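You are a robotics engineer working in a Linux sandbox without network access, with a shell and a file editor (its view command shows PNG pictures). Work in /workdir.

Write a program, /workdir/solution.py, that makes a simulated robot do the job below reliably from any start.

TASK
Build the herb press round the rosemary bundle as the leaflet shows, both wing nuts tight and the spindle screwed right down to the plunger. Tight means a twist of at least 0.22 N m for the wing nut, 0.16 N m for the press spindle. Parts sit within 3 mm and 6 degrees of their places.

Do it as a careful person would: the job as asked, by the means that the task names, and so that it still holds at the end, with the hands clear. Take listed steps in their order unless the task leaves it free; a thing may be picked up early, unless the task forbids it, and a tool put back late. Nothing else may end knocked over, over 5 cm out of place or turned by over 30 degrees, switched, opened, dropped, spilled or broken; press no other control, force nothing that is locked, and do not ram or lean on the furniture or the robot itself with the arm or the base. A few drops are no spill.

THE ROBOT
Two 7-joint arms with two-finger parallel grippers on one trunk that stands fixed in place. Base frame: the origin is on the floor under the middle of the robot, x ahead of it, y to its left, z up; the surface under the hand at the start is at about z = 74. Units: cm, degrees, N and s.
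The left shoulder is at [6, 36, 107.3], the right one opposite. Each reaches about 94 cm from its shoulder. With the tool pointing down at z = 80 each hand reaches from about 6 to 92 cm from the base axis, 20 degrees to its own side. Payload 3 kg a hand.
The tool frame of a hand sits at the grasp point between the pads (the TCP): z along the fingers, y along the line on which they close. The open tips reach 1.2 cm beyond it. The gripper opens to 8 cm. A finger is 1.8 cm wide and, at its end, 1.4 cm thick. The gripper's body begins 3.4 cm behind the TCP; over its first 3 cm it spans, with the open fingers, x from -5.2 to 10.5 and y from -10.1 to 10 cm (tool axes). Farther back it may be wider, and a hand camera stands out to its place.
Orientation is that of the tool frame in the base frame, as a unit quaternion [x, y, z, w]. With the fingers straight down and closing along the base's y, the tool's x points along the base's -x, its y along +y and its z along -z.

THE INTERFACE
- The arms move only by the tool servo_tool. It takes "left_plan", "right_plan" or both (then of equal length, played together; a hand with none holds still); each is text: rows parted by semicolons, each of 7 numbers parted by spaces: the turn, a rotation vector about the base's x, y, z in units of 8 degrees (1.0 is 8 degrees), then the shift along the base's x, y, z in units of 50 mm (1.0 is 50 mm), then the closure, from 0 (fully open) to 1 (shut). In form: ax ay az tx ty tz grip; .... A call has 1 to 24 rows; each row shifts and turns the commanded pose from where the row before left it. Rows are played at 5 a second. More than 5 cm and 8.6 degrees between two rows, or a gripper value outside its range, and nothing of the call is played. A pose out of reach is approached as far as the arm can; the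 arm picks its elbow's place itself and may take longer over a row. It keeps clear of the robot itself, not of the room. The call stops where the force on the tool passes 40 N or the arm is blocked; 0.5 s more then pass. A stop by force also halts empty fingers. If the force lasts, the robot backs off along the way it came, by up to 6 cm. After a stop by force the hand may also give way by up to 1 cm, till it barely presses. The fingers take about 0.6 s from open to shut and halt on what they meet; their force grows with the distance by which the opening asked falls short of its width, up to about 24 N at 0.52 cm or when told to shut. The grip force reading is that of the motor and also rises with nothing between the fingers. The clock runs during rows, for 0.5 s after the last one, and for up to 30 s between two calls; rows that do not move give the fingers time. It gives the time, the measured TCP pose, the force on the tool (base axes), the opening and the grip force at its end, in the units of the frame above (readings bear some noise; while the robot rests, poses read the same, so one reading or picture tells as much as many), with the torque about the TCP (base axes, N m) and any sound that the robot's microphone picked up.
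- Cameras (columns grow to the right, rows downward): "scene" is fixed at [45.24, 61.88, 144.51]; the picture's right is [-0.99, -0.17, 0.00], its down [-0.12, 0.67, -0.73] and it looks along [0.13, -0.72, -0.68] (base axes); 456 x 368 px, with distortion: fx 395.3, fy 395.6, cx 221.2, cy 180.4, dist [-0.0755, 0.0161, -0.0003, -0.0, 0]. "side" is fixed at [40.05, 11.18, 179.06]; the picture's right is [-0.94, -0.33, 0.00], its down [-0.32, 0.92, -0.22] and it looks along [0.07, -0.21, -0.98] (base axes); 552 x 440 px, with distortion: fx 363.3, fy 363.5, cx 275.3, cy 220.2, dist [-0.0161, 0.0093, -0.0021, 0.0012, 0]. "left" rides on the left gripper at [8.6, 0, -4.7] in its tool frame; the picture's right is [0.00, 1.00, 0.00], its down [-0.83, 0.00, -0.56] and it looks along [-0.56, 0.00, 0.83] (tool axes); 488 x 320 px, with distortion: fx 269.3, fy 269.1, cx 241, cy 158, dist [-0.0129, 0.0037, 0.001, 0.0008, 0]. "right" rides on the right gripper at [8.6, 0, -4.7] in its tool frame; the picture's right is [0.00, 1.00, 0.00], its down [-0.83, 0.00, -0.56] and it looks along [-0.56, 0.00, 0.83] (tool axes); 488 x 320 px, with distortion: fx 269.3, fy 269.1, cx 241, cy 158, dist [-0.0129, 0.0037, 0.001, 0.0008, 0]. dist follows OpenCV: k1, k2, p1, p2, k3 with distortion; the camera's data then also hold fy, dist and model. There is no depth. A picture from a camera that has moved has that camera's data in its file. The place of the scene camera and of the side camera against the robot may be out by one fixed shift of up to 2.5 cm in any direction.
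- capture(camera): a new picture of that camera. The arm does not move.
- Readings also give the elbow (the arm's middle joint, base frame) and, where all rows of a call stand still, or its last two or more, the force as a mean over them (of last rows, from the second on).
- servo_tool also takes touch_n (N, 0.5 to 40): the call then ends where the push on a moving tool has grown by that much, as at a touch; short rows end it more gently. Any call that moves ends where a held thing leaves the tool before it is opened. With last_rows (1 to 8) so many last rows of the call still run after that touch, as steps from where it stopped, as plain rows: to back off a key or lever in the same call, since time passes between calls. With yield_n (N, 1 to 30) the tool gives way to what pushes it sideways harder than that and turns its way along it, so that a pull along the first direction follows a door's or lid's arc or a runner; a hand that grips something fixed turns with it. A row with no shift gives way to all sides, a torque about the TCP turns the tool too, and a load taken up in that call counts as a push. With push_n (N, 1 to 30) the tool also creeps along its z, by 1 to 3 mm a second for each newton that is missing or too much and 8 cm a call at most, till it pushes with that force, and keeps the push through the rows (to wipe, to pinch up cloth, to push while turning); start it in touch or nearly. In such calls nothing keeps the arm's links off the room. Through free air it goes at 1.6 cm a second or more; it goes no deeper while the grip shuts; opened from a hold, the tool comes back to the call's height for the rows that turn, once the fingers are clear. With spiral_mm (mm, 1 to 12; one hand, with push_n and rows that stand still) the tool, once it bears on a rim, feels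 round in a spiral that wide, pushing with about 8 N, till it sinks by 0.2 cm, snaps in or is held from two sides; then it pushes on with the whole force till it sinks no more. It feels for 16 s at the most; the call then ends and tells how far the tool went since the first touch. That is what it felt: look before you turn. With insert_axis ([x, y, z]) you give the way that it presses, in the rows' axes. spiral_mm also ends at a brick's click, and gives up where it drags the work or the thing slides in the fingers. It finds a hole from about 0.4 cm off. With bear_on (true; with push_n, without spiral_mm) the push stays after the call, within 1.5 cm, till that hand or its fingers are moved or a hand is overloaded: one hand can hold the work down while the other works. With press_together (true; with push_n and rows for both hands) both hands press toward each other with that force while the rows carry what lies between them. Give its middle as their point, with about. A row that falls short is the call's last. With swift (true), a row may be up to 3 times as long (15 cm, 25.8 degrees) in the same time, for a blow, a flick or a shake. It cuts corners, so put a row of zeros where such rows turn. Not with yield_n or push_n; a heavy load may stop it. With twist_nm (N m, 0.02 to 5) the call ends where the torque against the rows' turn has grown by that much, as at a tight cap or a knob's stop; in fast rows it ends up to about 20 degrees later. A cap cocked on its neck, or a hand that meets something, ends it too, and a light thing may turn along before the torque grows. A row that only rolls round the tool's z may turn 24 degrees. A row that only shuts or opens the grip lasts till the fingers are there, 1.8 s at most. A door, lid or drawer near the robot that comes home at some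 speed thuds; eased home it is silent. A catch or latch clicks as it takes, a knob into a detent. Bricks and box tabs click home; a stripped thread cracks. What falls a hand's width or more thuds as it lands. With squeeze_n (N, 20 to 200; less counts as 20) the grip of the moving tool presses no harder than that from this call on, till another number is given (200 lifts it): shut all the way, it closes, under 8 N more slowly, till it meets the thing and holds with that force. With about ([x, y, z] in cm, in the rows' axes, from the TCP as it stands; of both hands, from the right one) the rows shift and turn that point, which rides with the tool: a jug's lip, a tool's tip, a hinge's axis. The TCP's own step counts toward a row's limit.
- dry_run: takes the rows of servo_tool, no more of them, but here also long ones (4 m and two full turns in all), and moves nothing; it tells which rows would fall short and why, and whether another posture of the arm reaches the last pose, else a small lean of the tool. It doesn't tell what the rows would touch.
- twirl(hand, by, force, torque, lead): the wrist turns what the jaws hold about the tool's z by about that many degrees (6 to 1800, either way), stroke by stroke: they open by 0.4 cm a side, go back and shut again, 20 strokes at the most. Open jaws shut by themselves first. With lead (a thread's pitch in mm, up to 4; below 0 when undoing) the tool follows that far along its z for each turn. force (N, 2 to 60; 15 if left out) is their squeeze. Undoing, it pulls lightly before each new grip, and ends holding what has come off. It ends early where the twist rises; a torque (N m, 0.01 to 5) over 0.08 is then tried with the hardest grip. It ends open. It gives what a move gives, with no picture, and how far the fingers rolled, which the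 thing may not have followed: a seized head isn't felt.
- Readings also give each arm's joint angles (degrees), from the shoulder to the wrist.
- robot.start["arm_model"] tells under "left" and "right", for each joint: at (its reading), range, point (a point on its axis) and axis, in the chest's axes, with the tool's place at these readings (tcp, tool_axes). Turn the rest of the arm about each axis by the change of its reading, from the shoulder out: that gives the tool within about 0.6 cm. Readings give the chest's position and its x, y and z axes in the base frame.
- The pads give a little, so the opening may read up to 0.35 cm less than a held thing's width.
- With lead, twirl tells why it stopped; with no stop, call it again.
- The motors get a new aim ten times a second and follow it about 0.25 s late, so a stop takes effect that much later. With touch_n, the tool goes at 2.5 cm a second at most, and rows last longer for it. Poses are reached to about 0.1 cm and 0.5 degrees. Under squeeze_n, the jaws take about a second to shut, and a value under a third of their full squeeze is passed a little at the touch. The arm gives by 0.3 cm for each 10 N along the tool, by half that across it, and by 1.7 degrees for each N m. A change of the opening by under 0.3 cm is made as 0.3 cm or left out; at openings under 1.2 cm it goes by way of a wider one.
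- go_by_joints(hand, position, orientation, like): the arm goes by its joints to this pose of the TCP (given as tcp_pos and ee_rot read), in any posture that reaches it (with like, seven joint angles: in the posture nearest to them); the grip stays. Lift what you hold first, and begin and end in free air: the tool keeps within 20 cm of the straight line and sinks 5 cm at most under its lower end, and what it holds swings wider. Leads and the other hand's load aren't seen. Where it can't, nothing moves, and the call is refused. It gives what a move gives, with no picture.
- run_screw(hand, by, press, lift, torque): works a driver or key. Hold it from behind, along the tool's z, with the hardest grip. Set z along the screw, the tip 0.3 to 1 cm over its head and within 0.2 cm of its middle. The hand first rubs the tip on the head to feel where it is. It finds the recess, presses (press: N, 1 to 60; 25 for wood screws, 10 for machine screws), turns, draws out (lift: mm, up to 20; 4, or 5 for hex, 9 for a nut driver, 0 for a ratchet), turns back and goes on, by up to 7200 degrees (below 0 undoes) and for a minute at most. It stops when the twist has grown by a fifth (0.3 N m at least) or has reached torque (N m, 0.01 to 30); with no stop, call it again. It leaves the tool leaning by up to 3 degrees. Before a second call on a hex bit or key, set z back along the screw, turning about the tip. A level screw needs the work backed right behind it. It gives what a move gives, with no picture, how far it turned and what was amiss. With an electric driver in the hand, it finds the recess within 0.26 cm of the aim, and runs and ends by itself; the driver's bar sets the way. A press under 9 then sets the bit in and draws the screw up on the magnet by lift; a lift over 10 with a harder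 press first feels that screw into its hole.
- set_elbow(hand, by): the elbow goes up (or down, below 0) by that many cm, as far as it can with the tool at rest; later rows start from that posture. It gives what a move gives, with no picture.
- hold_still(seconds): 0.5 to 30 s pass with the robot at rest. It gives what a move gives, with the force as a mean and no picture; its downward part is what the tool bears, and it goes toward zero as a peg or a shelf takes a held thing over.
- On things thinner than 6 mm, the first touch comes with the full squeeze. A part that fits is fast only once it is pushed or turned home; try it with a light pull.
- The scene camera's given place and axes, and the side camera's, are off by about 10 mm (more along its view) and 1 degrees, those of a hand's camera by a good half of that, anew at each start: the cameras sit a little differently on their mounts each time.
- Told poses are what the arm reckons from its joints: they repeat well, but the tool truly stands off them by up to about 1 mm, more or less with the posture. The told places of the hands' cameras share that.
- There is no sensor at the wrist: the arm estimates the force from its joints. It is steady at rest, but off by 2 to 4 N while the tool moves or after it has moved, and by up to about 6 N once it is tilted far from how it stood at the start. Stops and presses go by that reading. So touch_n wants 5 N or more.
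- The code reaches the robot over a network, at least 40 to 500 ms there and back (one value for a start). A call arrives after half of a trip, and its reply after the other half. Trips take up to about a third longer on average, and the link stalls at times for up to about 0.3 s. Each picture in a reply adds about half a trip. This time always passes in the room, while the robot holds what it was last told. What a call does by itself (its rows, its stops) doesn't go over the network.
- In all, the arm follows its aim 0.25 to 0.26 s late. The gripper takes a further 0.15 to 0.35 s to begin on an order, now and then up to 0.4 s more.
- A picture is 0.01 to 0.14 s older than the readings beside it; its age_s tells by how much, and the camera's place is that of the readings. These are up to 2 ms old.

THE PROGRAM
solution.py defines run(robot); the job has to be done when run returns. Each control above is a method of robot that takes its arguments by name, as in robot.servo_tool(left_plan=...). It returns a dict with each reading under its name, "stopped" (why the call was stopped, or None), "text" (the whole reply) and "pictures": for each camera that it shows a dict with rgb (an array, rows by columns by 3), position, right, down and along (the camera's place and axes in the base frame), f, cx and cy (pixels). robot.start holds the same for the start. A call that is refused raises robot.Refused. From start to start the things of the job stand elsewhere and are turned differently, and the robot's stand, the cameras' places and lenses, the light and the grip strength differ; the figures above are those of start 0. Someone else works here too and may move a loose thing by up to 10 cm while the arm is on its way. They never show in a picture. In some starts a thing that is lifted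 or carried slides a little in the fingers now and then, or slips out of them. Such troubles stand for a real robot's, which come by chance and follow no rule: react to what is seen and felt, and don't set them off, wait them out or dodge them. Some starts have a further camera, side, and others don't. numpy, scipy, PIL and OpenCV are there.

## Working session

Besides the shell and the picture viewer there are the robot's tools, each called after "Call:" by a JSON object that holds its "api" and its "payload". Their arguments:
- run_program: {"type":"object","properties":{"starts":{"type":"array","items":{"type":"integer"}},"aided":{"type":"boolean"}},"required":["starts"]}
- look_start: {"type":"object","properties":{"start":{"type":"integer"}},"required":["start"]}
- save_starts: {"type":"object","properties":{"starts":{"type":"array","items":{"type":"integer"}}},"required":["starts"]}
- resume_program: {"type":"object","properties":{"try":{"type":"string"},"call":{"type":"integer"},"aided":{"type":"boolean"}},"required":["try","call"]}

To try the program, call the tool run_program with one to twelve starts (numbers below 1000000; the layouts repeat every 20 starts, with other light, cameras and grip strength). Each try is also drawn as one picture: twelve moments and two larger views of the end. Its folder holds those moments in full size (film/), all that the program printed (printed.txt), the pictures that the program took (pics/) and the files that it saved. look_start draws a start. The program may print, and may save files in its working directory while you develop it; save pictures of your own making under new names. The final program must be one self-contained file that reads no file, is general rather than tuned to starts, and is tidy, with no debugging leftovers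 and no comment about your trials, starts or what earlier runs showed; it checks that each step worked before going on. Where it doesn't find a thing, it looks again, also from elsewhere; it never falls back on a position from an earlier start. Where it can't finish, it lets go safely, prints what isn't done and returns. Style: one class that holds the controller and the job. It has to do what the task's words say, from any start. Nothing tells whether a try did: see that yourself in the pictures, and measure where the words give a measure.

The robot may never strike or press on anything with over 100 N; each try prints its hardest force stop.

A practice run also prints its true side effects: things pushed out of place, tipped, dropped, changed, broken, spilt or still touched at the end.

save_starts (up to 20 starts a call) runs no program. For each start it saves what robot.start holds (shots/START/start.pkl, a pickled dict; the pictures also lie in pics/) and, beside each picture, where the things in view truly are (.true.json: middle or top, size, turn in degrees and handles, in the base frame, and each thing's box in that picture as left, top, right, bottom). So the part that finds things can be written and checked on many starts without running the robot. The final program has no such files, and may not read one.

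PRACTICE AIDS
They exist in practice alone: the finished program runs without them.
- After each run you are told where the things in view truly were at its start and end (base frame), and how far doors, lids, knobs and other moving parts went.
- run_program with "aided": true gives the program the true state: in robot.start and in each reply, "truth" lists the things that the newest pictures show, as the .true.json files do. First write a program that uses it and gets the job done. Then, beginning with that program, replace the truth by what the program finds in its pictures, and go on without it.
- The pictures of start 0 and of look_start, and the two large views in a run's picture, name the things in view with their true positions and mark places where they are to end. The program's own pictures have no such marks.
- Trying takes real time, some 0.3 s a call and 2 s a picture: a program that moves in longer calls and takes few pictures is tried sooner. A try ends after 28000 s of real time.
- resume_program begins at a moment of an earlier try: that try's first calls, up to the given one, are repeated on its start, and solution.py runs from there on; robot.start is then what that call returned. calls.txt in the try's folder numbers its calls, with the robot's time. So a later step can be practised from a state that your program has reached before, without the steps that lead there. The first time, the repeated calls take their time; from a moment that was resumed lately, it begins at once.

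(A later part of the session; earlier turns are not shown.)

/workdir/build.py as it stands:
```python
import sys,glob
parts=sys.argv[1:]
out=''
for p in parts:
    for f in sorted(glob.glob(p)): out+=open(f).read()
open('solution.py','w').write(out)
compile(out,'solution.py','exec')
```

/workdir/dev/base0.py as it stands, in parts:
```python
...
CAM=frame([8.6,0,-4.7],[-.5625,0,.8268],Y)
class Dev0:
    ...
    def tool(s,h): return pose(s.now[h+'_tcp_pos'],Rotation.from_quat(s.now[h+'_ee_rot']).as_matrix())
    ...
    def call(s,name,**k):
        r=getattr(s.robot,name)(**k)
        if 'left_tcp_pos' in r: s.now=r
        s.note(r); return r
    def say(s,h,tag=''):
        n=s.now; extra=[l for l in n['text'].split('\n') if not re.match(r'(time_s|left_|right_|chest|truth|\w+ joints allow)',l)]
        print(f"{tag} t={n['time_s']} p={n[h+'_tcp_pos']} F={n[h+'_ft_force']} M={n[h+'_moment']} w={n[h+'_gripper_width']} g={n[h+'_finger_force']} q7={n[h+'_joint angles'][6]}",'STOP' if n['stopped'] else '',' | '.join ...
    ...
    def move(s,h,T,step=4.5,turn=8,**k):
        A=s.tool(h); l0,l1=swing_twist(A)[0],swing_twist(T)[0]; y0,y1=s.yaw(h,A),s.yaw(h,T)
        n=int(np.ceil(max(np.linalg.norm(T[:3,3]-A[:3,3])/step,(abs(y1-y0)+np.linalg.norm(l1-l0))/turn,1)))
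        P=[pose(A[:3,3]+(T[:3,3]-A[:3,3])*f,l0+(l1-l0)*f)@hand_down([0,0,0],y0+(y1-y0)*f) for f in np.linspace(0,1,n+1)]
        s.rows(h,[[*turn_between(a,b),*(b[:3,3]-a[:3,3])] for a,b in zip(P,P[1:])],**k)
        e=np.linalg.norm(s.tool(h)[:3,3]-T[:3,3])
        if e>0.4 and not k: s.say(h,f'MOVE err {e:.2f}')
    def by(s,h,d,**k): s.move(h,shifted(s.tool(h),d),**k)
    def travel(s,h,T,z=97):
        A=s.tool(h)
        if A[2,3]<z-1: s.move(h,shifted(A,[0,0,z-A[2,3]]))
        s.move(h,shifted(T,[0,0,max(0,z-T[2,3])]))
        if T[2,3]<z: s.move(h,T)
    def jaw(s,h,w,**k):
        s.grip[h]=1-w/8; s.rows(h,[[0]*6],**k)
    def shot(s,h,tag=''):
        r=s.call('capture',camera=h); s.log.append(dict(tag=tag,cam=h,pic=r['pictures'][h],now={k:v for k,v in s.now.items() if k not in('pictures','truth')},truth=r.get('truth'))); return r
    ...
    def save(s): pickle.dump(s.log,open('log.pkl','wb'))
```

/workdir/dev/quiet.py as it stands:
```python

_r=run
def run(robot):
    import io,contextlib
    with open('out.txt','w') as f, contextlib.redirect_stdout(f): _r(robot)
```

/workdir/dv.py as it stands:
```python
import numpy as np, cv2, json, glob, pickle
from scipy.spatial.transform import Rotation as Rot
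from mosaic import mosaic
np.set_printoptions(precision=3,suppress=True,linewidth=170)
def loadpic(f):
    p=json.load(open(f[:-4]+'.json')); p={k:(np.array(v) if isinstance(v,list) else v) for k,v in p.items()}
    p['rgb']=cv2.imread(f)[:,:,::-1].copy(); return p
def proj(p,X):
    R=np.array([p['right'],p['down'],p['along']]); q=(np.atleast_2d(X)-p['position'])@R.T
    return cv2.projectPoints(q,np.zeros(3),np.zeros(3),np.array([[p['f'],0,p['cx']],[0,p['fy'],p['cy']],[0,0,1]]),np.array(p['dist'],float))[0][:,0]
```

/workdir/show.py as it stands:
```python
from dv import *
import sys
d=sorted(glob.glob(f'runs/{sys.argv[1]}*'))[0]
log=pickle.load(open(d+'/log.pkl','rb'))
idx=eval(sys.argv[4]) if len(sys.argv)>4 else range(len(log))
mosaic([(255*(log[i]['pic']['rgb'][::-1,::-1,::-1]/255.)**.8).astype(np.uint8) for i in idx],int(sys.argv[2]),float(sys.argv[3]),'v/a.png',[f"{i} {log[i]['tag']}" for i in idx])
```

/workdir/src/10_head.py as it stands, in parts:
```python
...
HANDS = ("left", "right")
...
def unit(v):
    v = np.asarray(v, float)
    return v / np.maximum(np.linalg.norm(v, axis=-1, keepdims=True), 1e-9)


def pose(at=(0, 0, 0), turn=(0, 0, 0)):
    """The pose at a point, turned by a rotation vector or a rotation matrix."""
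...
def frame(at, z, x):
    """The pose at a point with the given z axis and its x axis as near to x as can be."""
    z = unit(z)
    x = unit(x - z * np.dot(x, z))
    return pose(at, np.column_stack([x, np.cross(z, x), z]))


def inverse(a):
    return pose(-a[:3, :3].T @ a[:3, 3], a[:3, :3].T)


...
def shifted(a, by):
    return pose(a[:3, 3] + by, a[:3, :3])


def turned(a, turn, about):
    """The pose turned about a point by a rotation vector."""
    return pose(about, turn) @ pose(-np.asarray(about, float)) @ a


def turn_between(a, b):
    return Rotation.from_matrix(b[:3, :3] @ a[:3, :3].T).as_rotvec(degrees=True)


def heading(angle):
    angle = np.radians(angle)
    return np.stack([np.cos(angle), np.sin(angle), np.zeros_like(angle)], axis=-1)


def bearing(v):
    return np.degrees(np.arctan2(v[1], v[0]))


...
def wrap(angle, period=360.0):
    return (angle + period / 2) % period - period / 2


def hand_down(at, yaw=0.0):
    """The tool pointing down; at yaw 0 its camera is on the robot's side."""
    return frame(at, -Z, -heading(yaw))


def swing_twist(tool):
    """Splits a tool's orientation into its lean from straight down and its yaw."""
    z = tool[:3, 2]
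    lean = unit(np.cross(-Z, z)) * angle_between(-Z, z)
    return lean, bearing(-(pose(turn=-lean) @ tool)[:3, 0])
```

```bash
cd /workdir
cat > dev/collect2.py <<'EOF'
import time
SURVEY=[((44,26,112),(64,28),0),((58,50,108),(66,28),0),((72,44,113),(74,36),1),((76,22,113),(74,16),1),((56,8,108),(70,30),0),((44,16,108),(64,0),0),((66,22,104),(68,-2),0)]
def eye_pose(at,target,flip,side):
    at=np.array(at,float)*[1,side,1]; along=unit(np.array([target[0],target[1]*side,74])-at)
    right=-Y if flip else np.cross(Z,along)
    return frame(at,along,right)@inverse(CAM)
class Dev1(Dev0):
    def yaw(s,h,T):
        sg=1 if h=='left' else -1
        y=swing_twist(T)[1]; az=bearing(T[:3,3]-np.array([6,36*sg,0]))-45*sg
        return wrap(y-az)+az
    def both(s,goals):
        plans={}; n=1
        for h,T in goals.items():
            A=s.tool(h); l0,l1=swing_twist(A)[0],swing_twist(T)[0]; y0,y1=s.yaw(h,A),s.yaw(h,T)
            n=max(n,int(np.ceil(max(np.linalg.norm(T[:3,3]-A[:3,3])/4.5,(abs(y1-y0)+np.linalg.norm(l1-l0))/8.4,1))))
        for h,T in goals.items():
            A=s.tool(h); l0,l1=swing_twist(A)[0],swing_twist(T)[0]; y0,y1=s.yaw(h,A),s.yaw(h,T)
            P=[pose(A[:3,3]+(T[:3,3]-A[:3,3])*f,l0+(l1-l0)*f)@hand_down([0,0,0],y0+(y1-y0)*f) for f in np.linspace(0,1,n+1)]
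            plans[h+'_plan']=[' '.join(f'{v:.5f}' for v in [*turn_between(a,b)/8,*(b[:3,3]-a[:3,3])/5,0]) for a,b in zip(P,P[1:])]
        for i in range(0,n,24): s.call('servo_tool',**{k:';'.join(v[i:i+24]) for k,v in plans.items()})
        for h,T in goals.items():
            if np.linalg.norm(s.tool(h)[:3,3]-T[:3,3])>0.4: s.say(h,'SHORT')
def run(robot):
    s=Dev1(robot); print('start',time.strftime('%X'))
    try:
        for h in HANDS: s.log.append(dict(tag='start',cam=h,pic=robot.start['pictures'][h],now={k:v for k,v in s.now.items() if k not in('pictures','truth')},truth=robot.start.get('truth')))
        s.both({h:hand_down([50,sg*30,106]) for h,sg in zip(HANDS,(1,-1))})
        order={'left':[0,1,2,3,6,5,4],'right':[5,6,4,0,1,2,3]}
        order={'left':[0,1,2,3,6,5,4],'right':[4,5,6,1,2,3,0]}
        for a,b in zip(order['left'],order['right']):
            s.both({'left':eye_pose(*SURVEY[a],1),'right':eye_pose(*SURVEY[b],-1)})
            s.shot('left',f'survey{a}'); s.shot('right',f'survey{b}')
        print('survey',s.now['time_s'],time.strftime('%X'))
        s.both({h:hand_down([48,sg*42,104]) for h,sg in zip(HANDS,(1,-1))})
        s.call('capture',camera='scene')
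        b=s.truth['press base'][0]; B=np.array(b['centre']); h='right'; s.grip[h]=1
        yaw=wrap(b['yaw']+45,90)
        t0=time.time(); r=s.call('dry_run',right_plan='0 0 0 2 2 0 0;0 0 8 0 0 -3 0;0 0 -8 0 0 3 0'); print('dry',time.time()-t0,r['text'][:80])
        s.travel(h,hand_down([B[0]-2.5,B[1],79],yaw),z=100); s.shot(h,'in ring'); s.move(h,hand_down([B[0]-2.5,B[1],76.7],yaw),touch_n=8,step=.4); s.say(h,'down'); s.by(h,[0,0,0.15])
        for k in range(3):
            s.by(h,[-4,0,0],step=1); s.say(h,'drag'); print([s.truth['press base'][0][k] for k in('centre','yaw','tilt')])
        s.by(h,[1,0,0]); s.by(h,[0,0,22]); s.call('capture',camera='scene')
        print('end',s.now['time_s'],time.strftime('%X'))
    finally: s.save()
EOF
python3 build.py src/10_head.py dev/base0.py dev/collect2.py dev/quiet.py
```

```text
(no output)
```

Call:
{"api": "run_program", "payload": {"starts": [10,23,46,78], "aided": true}}

```text
start 10: the program ran to its end; ended at 47 s after 37 calls; force stops 2, the hardest at 40 N; side effects: none; picture: runs/014_start10/film.png
truly, at the start (base frame, cm): press base middle [81.1, -12.3, 81.5], turned -16.0 degrees; drip pan middle [60.4, 3.5, 76.4], turned -9.0 degrees; drain disc middle [82.7, 23.8, 75.8], turned -108.0 degrees; sieve tube middle [72.2, 26.3, 77.8], turned -169.0 degrees; rosemary bundle middle [77.7, 9.7, 77.3], turned 92.0 degrees; red plunger middle [84.1, 4.2, 76.5], turned 149.0 degrees; wooden crossbar middle [65.9, -38.3, 75.7], turned -89.0 degrees; black sleeve middle [83.8, -30.1, 80.3], turned -89.0 degrees; black sleeve middle [83.9, -37.1, 80.3], turned -89.0 degrees; wing nut middle [79.1, -31.2, 75.6], turned -142.0 degrees; wing nut middle [78.3, -35.7, 75.6], turned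 174.0 degrees; press spindle middle [85.4, -42.9, 76.4], turned 143.0 degrees; parts board middle [72.8, 13.5, 74.4], turned -93.0 degrees; parts board middle [76.9, -39.2, 76.1], turned -89.0 degrees
truly, at the end (base frame, cm): press base middle [72.7, -11.7, 81.5], turned -6.0 degrees; drip pan middle [60.4, 3.5, 76.4], turned -9.0 degrees; drain disc middle [82.7, 23.8, 75.8], turned -108.0 degrees; sieve tube middle [72.2, 26.3, 77.8], turned -169.0 degrees; rosemary bundle middle [77.7, 9.7, 77.3], turned 92.0 degrees; red plunger middle [84.1, 4.2, 76.5], turned 149.0 degrees; wooden crossbar middle [65.9, -38.3, 75.7], turned -89.0 degrees; black sleeve middle [83.8, -30.1, 80.3], turned -89.0 degrees; black sleeve middle [83.9, -37.1, 80.3], turned -89.0 degrees; wing nut middle [79.1, -31.2, 75.6], turned -142.0 degrees; wing nut middle [78.3, -35.7, 75.6], turned 174.0 degrees; press spindle middle [85.4, -42.9, 76.4], turned 143.0 degrees; parts board middle [72.8, 13.5, 74.4], turned -93.0 degrees; parts board middle [76.9, -39.2, 76.1], turned -89.0 degrees; leaflet middle [107.2, -1.6, 87.3], turned -85.0 degrees

start 23: the program ran to its end; ended at 49 s after 37 calls; force stops 1, the hardest at 40 N; side effects: none; picture: runs/014_start23/film.png
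truly, at the start (base frame, cm): press base middle [76.7, 2.9, 81.5], turned -10.0 degrees; drip pan middle [59.7, 23.2, 76.4], turned 114.0 degrees; drain disc middle [86.0, 33.1, 75.8], turned 88.0 degrees; sieve tube middle [75.1, 42.2, 77.8], turned 31.0 degrees; rosemary bundle middle [76.0, 29.1, 77.3], turned -55.0 degrees; red plunger middle [75.8, 19.2, 76.5], turned 97.0 degrees; wooden crossbar middle [69.4, -38.9, 75.7], turned -58.0 degrees; black sleeve middle [81.0, -17.8, 80.3], turned -92.0 degrees; black sleeve middle [80.7, -24.8, 80.3], turned -92.0 degrees; wing nut middle [70.1, -13.3, 75.6], turned -171.0 degrees; wing nut middle [72.8, -22.9, 75.6], turned -155.0 degrees; press spindle middle [85.0, -28.8, 76.4], turned 89.0 degrees; parts board middle [73.6, -26.5, 76.1], turned -92.0 degrees; parts board middle [74.7, 31.9, 74.4], turned -96.0 degrees
truly, at the end (base frame, cm): press base middle [68.1, 3.3, 81.5], turned -5.0 degrees; drip pan middle [59.7, 23.2, 76.4], turned 114.0 degrees; drain disc middle [86.0, 33.1, 75.8], turned 88.0 degrees; sieve tube middle [75.1, 42.2, 77.8], turned 31.0 degrees; rosemary bundle middle [76.0, 29.1, 77.3], turned -55.0 degrees; red plunger middle [75.8, 19.2, 76.5], turned 97.0 degrees; wooden crossbar middle [69.4, -38.9, 75.7], turned -58.0 degrees; black sleeve middle [81.0, -17.8, 80.3], turned -92.0 degrees; black sleeve middle [80.7, -24.8, 80.3], turned -92.0 degrees; wing nut middle [70.1, -13.3, 75.6], turned -171.0 degrees; wing nut middle [72.8, -22.9, 75.6], turned -155.0 degrees; press spindle middle [85.0, -28.8, 76.4], turned 89.0 degrees; parts board middle [73.6, -26.5, 76.1], turned -92.0 degrees; parts board middle [74.7, 31.9, 74.4], turned -96.0 degrees; leaflet middle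 [106.1, 6.7, 87.3], turned -93.0 degrees

start 46: the program ran to its end; ended at 49 s after 37 calls; force stops 0; side effects: none; picture: runs/014_start46/film.png
truly, at the start (base frame, cm): press base middle [71.8, -2.2, 81.5], turned 108.0 degrees; drip pan middle [57.3, 23.2, 76.4], turned 96.0 degrees; drain disc middle [53.4, 40.0, 75.7], turned -138.0 degrees; sieve tube middle [54.3, 12.6, 77.5], turned -79.0 degrees; rosemary bundle middle [79.2, 30.3, 77.3], turned 176.0 degrees; red plunger middle [79.1, 19.4, 76.5], turned -163.0 degrees; wooden crossbar middle [59.4, -37.9, 75.7], turned 115.0 degrees; black sleeve middle [75.5, -22.2, 80.3], turned -80.0 degrees; black sleeve middle [76.7, -29.0, 80.3], turned -80.0 degrees; wing nut middle [62.1, -22.3, 75.6], turned -58.0 degrees; wing nut middle [67.6, -32.2, 75.9], turned -80.0 degrees; press spindle middle [69.8, -40.8, 76.4], turned 114.0 degrees; parts board middle [70.1, -32.2, 76.1], turned -80.0 degrees; parts board middle [69.1, 26.7, 74.4], turned -89.0 degrees
truly, at the end (base frame, cm): press base middle [66.5, 0.9, 81.5], turned 124.0 degrees; drip pan middle [57.3, 23.2, 76.4], turned 96.0 degrees; drain disc middle [53.4, 40.0, 75.7], turned -138.0 degrees; sieve tube middle [54.3, 12.6, 77.5], turned -79.0 degrees; rosemary bundle middle [79.2, 30.3, 77.3], turned 176.0 degrees; red plunger middle [79.1, 19.4, 76.5], turned -163.0 degrees; wooden crossbar middle [59.4, -37.9, 75.7], turned 115.0 degrees; black sleeve middle [75.5, -22.2, 80.3], turned -80.0 degrees; black sleeve middle [76.7, -29.0, 80.3], turned -80.0 degrees; wing nut middle [62.1, -22.3, 75.6], turned -58.0 degrees; wing nut middle [67.6, -32.2, 75.9], turned -80.0 degrees; press spindle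 middle [69.8, -40.8, 76.4], turned 114.0 degrees; parts board middle [69.1, 26.7, 74.4], turned -89.0 degrees; parts board middle [70.1, -32.2, 76.1], turned -80.0 degrees

start 78: the program ran to its end; ended at 55 s after 37 calls; force stops 1, the hardest at 40 N; side effects: none; picture: runs/014_start78/film.png
truly, at the start (base frame, cm): press base middle [68.6, -13.6, 81.5], turned 38.0 degrees; drip pan middle [76.0, 9.6, 76.4], turned 85.0 degrees; drain disc middle [53.7, 31.8, 75.8], turned -114.0 degrees; sieve tube middle [61.7, 27.4, 77.8], turned -172.0 degrees; rosemary bundle middle [63.6, 17.3, 77.3], turned -40.0 degrees; red plunger middle [66.2, 10.4, 76.5], turned -91.0 degrees; wooden crossbar middle [49.8, -47.7, 75.6], turned 106.0 degrees; black sleeve middle [72.2, -32.5, 80.3], turned -87.0 degrees; black sleeve middle [72.6, -39.4, 80.3], turned -87.0 degrees; wing nut middle [53.5, -29.4, 75.6], turned 161.0 degrees; wing nut middle [60.2, -40.0, 75.6], turned 105.0 degrees; press spindle middle [66.0, -50.1, 76.5], turned -94.0 degrees; parts board middle [63.4, 19.5, 74.4], turned -91.0 degrees; parts board middle [65.7, -41.9, 76.1], turned -87.0 degrees
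truly, at the end (base frame, cm): press base middle [60.2, -19.5, 81.5], turned -5.0 degrees; drip pan middle [76.0, 9.6, 76.4], turned 85.0 degrees; drain disc middle [53.7, 31.8, 75.8], turned -114.0 degrees; sieve tube middle [61.7, 27.4, 77.8], turned -172.0 degrees; rosemary bundle middle [63.6, 17.3, 77.3], turned -40.0 degrees; red plunger middle [66.2, 10.4, 76.5], turned -91.0 degrees; wooden crossbar middle [49.7, -47.9, 75.6], turned 106.0 degrees; black sleeve middle [72.1, -32.7, 80.3], turned -87.0 degrees; black sleeve middle [72.5, -39.7, 80.3], turned -87.0 degrees; wing nut middle [53.1, -29.5, 75.6], turned 160.0 degrees; wing nut middle [60.1, -39.9, 75.6], turned 105.0 degrees; press spindle middle [66.1, -50.4, 76.4], turned -90.0 degrees; folded teal t-shirt middle [70.3, 59.6, 76.9], turned -89.0 degrees; parts board middle [63.4, 19.5, 74.4], turned -91.0 degrees; parts board middle [65.6, -42.1, 76.1], turned -87.0 degrees; folded grey t-shirt middle [72.0, 60.1, 74.9], turned -91.0 degrees
```

```bash
cd /workdir; for d in runs/01[4-9]*; do echo $d; cut -c1-330 $d/out.txt; done
```

```text
runs/014_start10
start 03:29:54
survey 30.3 03:30:34
dry 0.33542370796203613 every row is in reach
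down t=39.2 p=[78.55, -12.28, 76.81] F=[-0.1, -1.2, 1.9] M=[0.32, 0.03, 0.16] w=0.0 g=27.1 q7=1.4  
drag t=41.4 p=[74.8, -12.33, 77.07] F=[14.7, 1.3, 0.8] M=[0.22, 1.15, -0.18] w=0.0 g=27.5 q7=5.0  
[[78.5, -10.5, 81.5], -1.0, 0]
MOVE err 0.41 t=43.1 p=[71.07, -12.62, 76.98] F=[-0.4, -0.8, 0.6] M=[0.27, 0.04, 0.13] w=0.0 g=27.6 q7=7.7 STOP stops so far: 1, the hardest at 40 N | stopped in row 4 (right hand): the force on the tool passed its limit at 40 N (the readings are from after the stop); the commanded pose is now the measured one
drag t=43.1 p=[71.07, -12.62, 76.98] F=[-0.4, -0.8, 0.6] M=[0.27, 0.04, 0.13] w=0.0 g=27.6 q7=7.7 STOP stops so far: 1, the hardest at 40 N | stopped in row 4 (right hand): the force on the tool passed its limit at 40 N (the readings are from after the stop); the commanded pose is now the measured one
[[74.8, -11.2, 81.5], -4.0, 0]
MOVE err 1.90 t=44.6 p=[68.95, -12.8, 77.21] F=[-1.2, 0.0, -0.1] M=[0.18, -0.13, -0.02] w=0.0 g=0.0 q7=9.5 STOP stops so far: 2, the hardest at 40 N | stopped in row 4 (right hand): the force on the tool passed its limit at 40 N (the readings are from after the stop); the commanded pose is now the measured one
drag t=44.6 p=[68.95, -12.8, 77.21] F=[-1.2, 0.0, -0.1] M=[0.18, -0.13, -0.02] w=0.0 g=0.0 q7=9.5 STOP stops so far: 2, the hardest at 40 N | stopped in row 4 (right hand): the force on the tool passed its limit at 40 N (the readings are from after the stop); the commanded pose is now the measured one
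[[72.7, -11.7, 81.5], -6.0, 0]
end 47.1 03:30:57
runs/014_start23
start 03:29:54
survey 31.0 03:30:34
dry 0.2192380428314209 every row is in reach
down t=41.3 p=[74.25, 2.87, 76.72] F=[-1.0, -1.7, 1.6] M=[0.22, -0.09, 0.01] w=0.0 g=28.3 q7=7.5  
MOVE err 0.53 t=43.6 p=[70.61, 2.59, 77.1] F=[12.1, 1.1, -2.2] M=[0.21, 0.19, -0.18] w=0.0 g=28.2 q7=13.8  
drag t=43.6 p=[70.61, 2.59, 77.1] F=[12.1, 1.1, -2.2] M=[0.21, 0.19, -0.18] w=0.0 g=28.2 q7=13.8  
[[74.2, 4.3, 81.5], 0.0, 0]
drag t=44.9 p=[66.63, 2.57, 77.11] F=[14.9, -2.8, 0.4] M=[0.61, 1.62, -0.02] w=0.0 g=27.7 q7=18.7  
[[70.2, 3.2, 81.5], -6.0, 0]
MOVE err 2.07 t=46.2 p=[64.69, 2.38, 77.0] F=[5.0, -0.9, -0.4] M=[0.13, -0.18, -0.14] w=0.94 g=0.0 q7=20.5 STOP stops so far: 1, the hardest at 40 N | stopped in row 4 (right hand): the force on the tool passed its limit at 40 N (the readings are from after the stop); the commanded pose is now the measured one
drag t=46.2 p=[64.69, 2.38, 77.0] F=[5.0, -0.9, -0.4] M=[0.13, -0.18, -0.14] w=0.94 g=0.0 q7=20.5 STOP stops so far: 1, the hardest at 40 N | stopped in row 4 (right hand): the force on the tool passed its limit at 40 N (the readings are from after the stop); the commanded pose is now the measured one
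[[68.1, 3.3, 81.5], -5.0, 0]
end 49.2 03:30:58
runs/014_start46
start 03:29:55
survey 31.4 03:30:37
dry 0.3066129684448242 every row is in reach
down t=41.3 p=[69.37, -2.21, 76.89] F=[-0.8, -0.4, -0.2] M=[-0.21, -0.13, 0.06] w=0.0 g=24.1 q7=71.2 STOP stopped in row 6 (right hand): the force on the tool changed by as much as was asked; 
MOVE err 0.82 t=43.6 p=[66.03, -2.58, 77.31] F=[14.7, -4.0, 0.8] M=[0.55, 0.39, -0.59] w=0.0 g=23.7 q7=74.5  
drag t=43.6 p=[66.03, -2.58, 77.31] F=[14.7, -4.0, 0.8] M=[0.55, 0.39, -0.59] w=0.0 g=23.7 q7=74.5  
[[69.7, -2.5, 81.5], 106.0, 0]
drag t=45.0 p=[62.15, -2.67, 77.6] F=[12.3, -6.1, 5.8] M=[0.75, 0.68, -0.98] w=0.0 g=24.0 q7=78.6  
[[67.6, -1.5, 81.5], 114.0, 0]
MOVE err 0.80 t=46.4 p=[57.53, -2.66, 77.1] F=[1.6, -11.4, 3.3] M=[0.99, -0.19, -0.76] w=0.0 g=24.1 q7=83.0  
drag t=46.4 p=[57.53, -2.66, 77.1] F=[1.6, -11.4, 3.3] M=[0.99, -0.19, -0.76] w=0.0 g=24.1 q7=83.0  
[[66.5, 0.6, 81.5], 126.0, 0]
end 48.9 03:31:01
runs/014_start78
start 03:29:55
survey 35.8 03:30:41
dry 0.3661458492279053 every row is in reach
MOVE err 0.61 t=44.0 p=[65.99, -13.63, 79.6] F=[-0.2, 2.0, 0.7] M=[-0.26, 0.01, 0.13] w=0.1 g=0.1 q7=46.2 STOP stops so far: 1, the hardest at 40 N | stopped in row 5 (right hand): the force on the tool passed its limit at 40 N (the readings are from after the stop); the commanded pose is now the measured one
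down t=46.0 p=[66.17, -13.65, 78.99] F=[2.2, -0.3, -0.6] M=[0.13, 0.48, 0.3] w=0.0 g=0.1 q7=46.0 STOP stops so far: 1, the hardest at 40 N | stopped in row 5 (right hand): the force on the tool changed by as much as was asked; 
MOVE err 0.94 t=48.4 p=[62.52, -14.06, 79.83] F=[16.8, -11.2, 22.4] M=[-0.12, 2.73, 1.23] w=0.0 g=0.0 q7=45.3  stops so far: 1, the hardest at 40 N
drag t=48.4 p=[62.52, -14.06, 79.83] F=[16.8, -11.2, 22.4] M=[-0.12, 2.73, 1.23] w=0.0 g=0.0 q7=45.3  stops so far: 1, the hardest at 40 N
[[67.0, -17.1, 81.5], 16.0, 0]
drag t=49.9 p=[58.62, -14.01, 80.0] F=[13.5, -12.3, 19.1] M=[0.18, 1.83, 0.95] w=0.0 g=0.1 q7=47.5  stops so far: 1, the hardest at 40 N
[[63.6, -21.3, 82.1], -14.0, 4]
MOVE err 0.46 t=51.4 p=[54.77, -13.71, 79.68] F=[18.2, -0.5, 7.6] M=[-0.11, 1.22, 0.96] w=0.0 g=0.1 q7=51.2  stops so far: 1, the hardest at 40 N
drag t=51.4 p=[54.77, -13.71, 79.68] F=[18.2, -0.5, 7.6] M=[-0.11, 1.22, 0.96] w=0.0 g=0.1 q7=51.2  stops so far: 1, the hardest at 40 N
[[60.1, -19.0, 82.7], -2.0, 8]
MOVE err 0.74 t=54.2 p=[54.98, -13.66, 101.03] F=[-0.5, 0.2, -1.5] M=[0.13, 0.11, 0.0] w=0.0 g=0.1 q7=33.8  stops so far: 1, the hardest at 40 N
end 54.2 03:31:07
```

```bash
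cd /workdir
python3 show.py 014_start10 4 0.8
```

```text
(no output)
```

View /workdir/v/a.png

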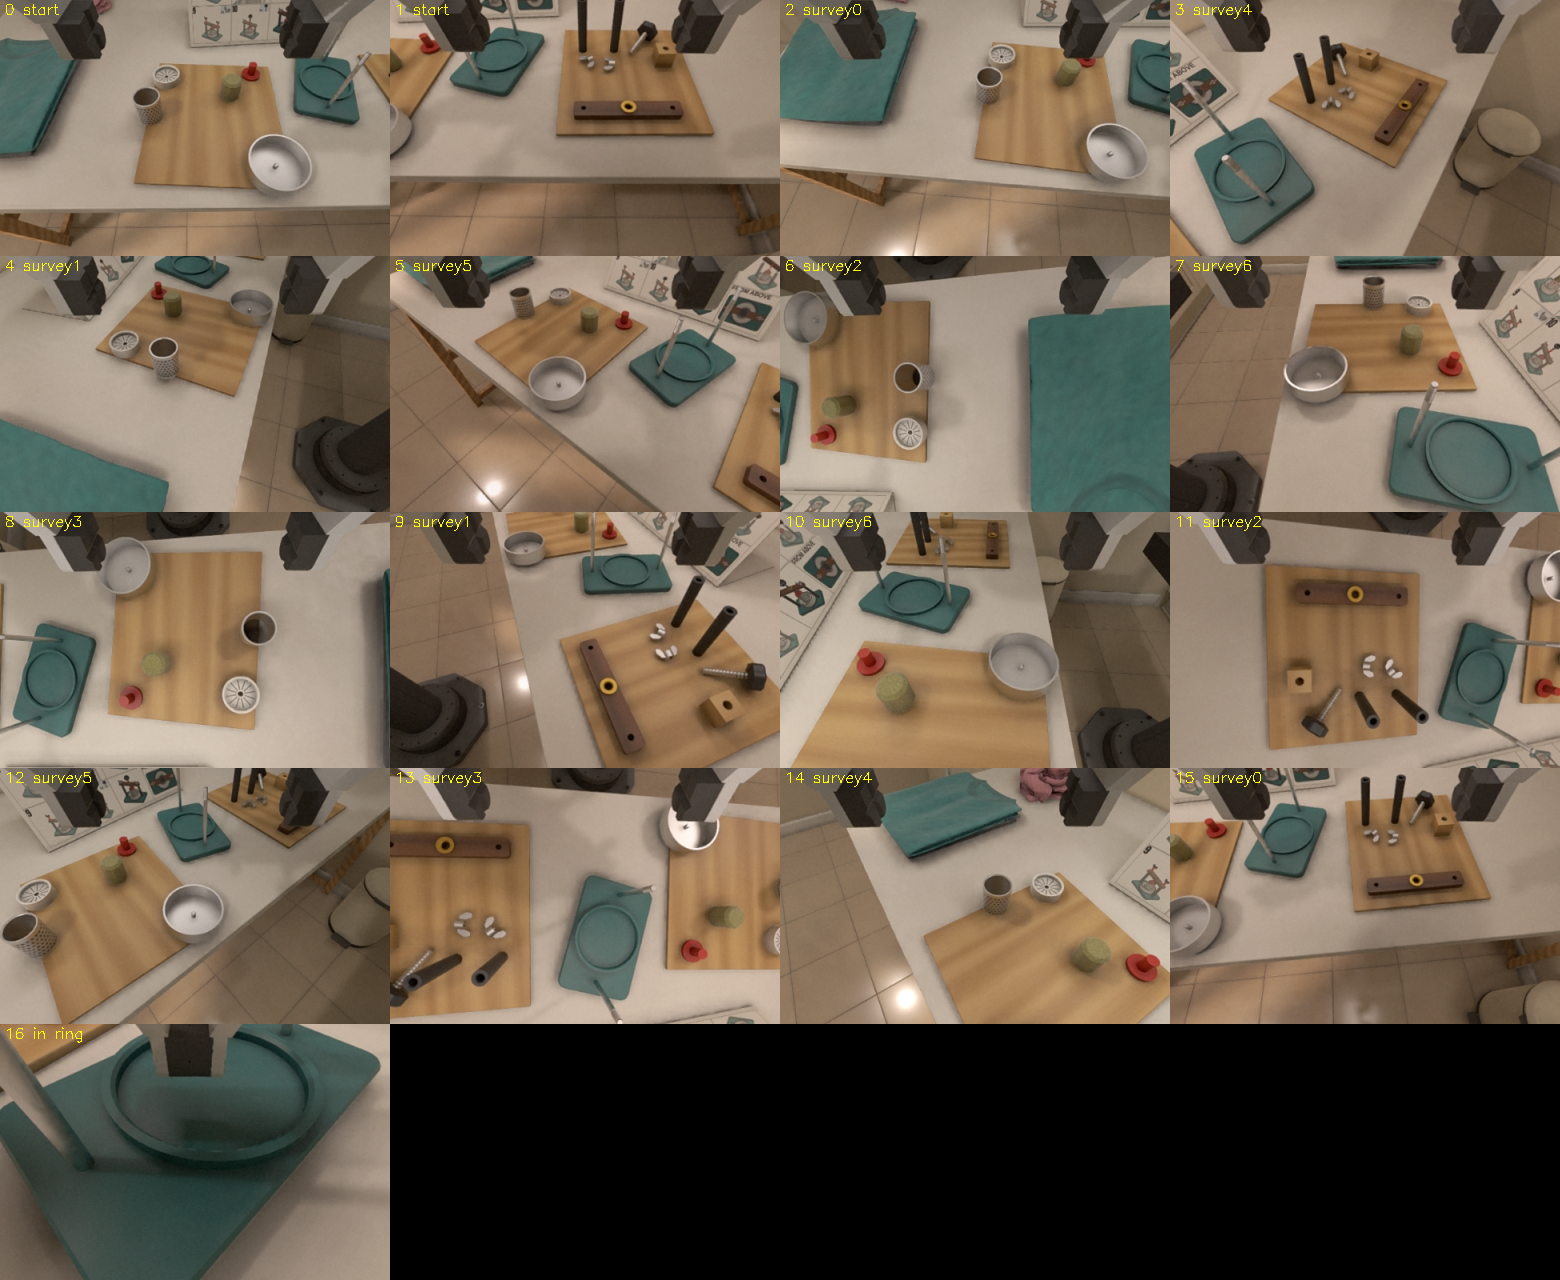

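```bash
cd /workdir
python3 - <<'EOF'
s=open('dev/collect2.py').read()
i=s.index("        s.both({h:hand_down([48,sg*42,104])")
s=s[:i]+'''        park={h:hand_down([48,sg*42,104]) for h,sg in zip(HANDS,(1,-1))}
        s.both(park); s.call('capture',camera='scene')
        rng=np.random.default_rng(int(s.now['time_s']*10))
        for h,names in (('left',['drip pan','drain disc','sieve tube','rosemary bundle','red plunger']),('right',['black sleeve','wooden crossbar','wing nut','press spindle'])):
            sh=np.array([6,36 if h=='left' else -36,0])
            for n in names:
                for t in list(s.truth.get(n,[]))[:2]:
                    c=np.array(t['centre']); c[2]=91 if h=='right' else 86; d=np.hypot(*(c-sh)[:2]); az=bearing(c-sh)
                    T=hand_down(c,az+rng.uniform(-50,50))
                    if d>76: T=turned(T,-25*heading(az+90),c)
                    s.both({h:T}); s.shot(h,'hover '+n)
            s.both({h:shifted(s.tool(h),[0,0,10])}); s.both({h:park[h]})
        b=s.truth['press base'][0]; B=np.array(b['centre']); h='right'; s.grip[h]=0.75
        opts=[b['yaw']+a for a in (55,70,90,110,125,-55,-70,-90,-110,-125)]
        th=min(opts,key=lambda a:abs(wrap(a-190))); rod=min((b['yaw'],b['yaw']+180),key=lambda a:abs(wrap(a-th)))
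        yaw=th+90*np.sign(wrap(rod-th)); P=B+5.5*heading(th); P[2]=76.8
        T=hand_down(P,yaw); print('yaw',b['yaw'],'th',wrap(th),'tool',wrap(yaw))
        s.both({h:shifted(T,[0,0,22])}); s.shot(h,'hover press base'); s.move(h,shifted(T,[0,0,3])); s.shot(h,'in ring'); s.move(h,shifted(T,[0,0,-.4]),touch_n=7,step=.3); s.say(h,'down'); s.by(h,[0,0,0.05]); s.jaw(h,0); s.say(h,'grip')
        lift=rng.choice([0,.15,.3]); step=rng.choice([.3,.6,1]); print('lift',lift,'step',step)
        s.by(h,[0,0,lift])
        for k in range(2):
            s.by(h,[-4,0,0],step=step); s.say(h,'drag'); print([s.truth['press base'][0][k] for k in('centre','yaw','tilt')])
        s.jaw(h,2); s.say(h,'open'); s.by(h,[0,0,22]); s.call('capture',camera='scene')
        print('end',s.now['time_s'],time.strftime('%X'))
    finally: s.save()
'''
open('dev/collect3.py','w').write(s)
EOF
python3 build.py src/10_head.py dev/base0.py dev/collect3.py dev/quiet.py
```

```text
(no output)
```

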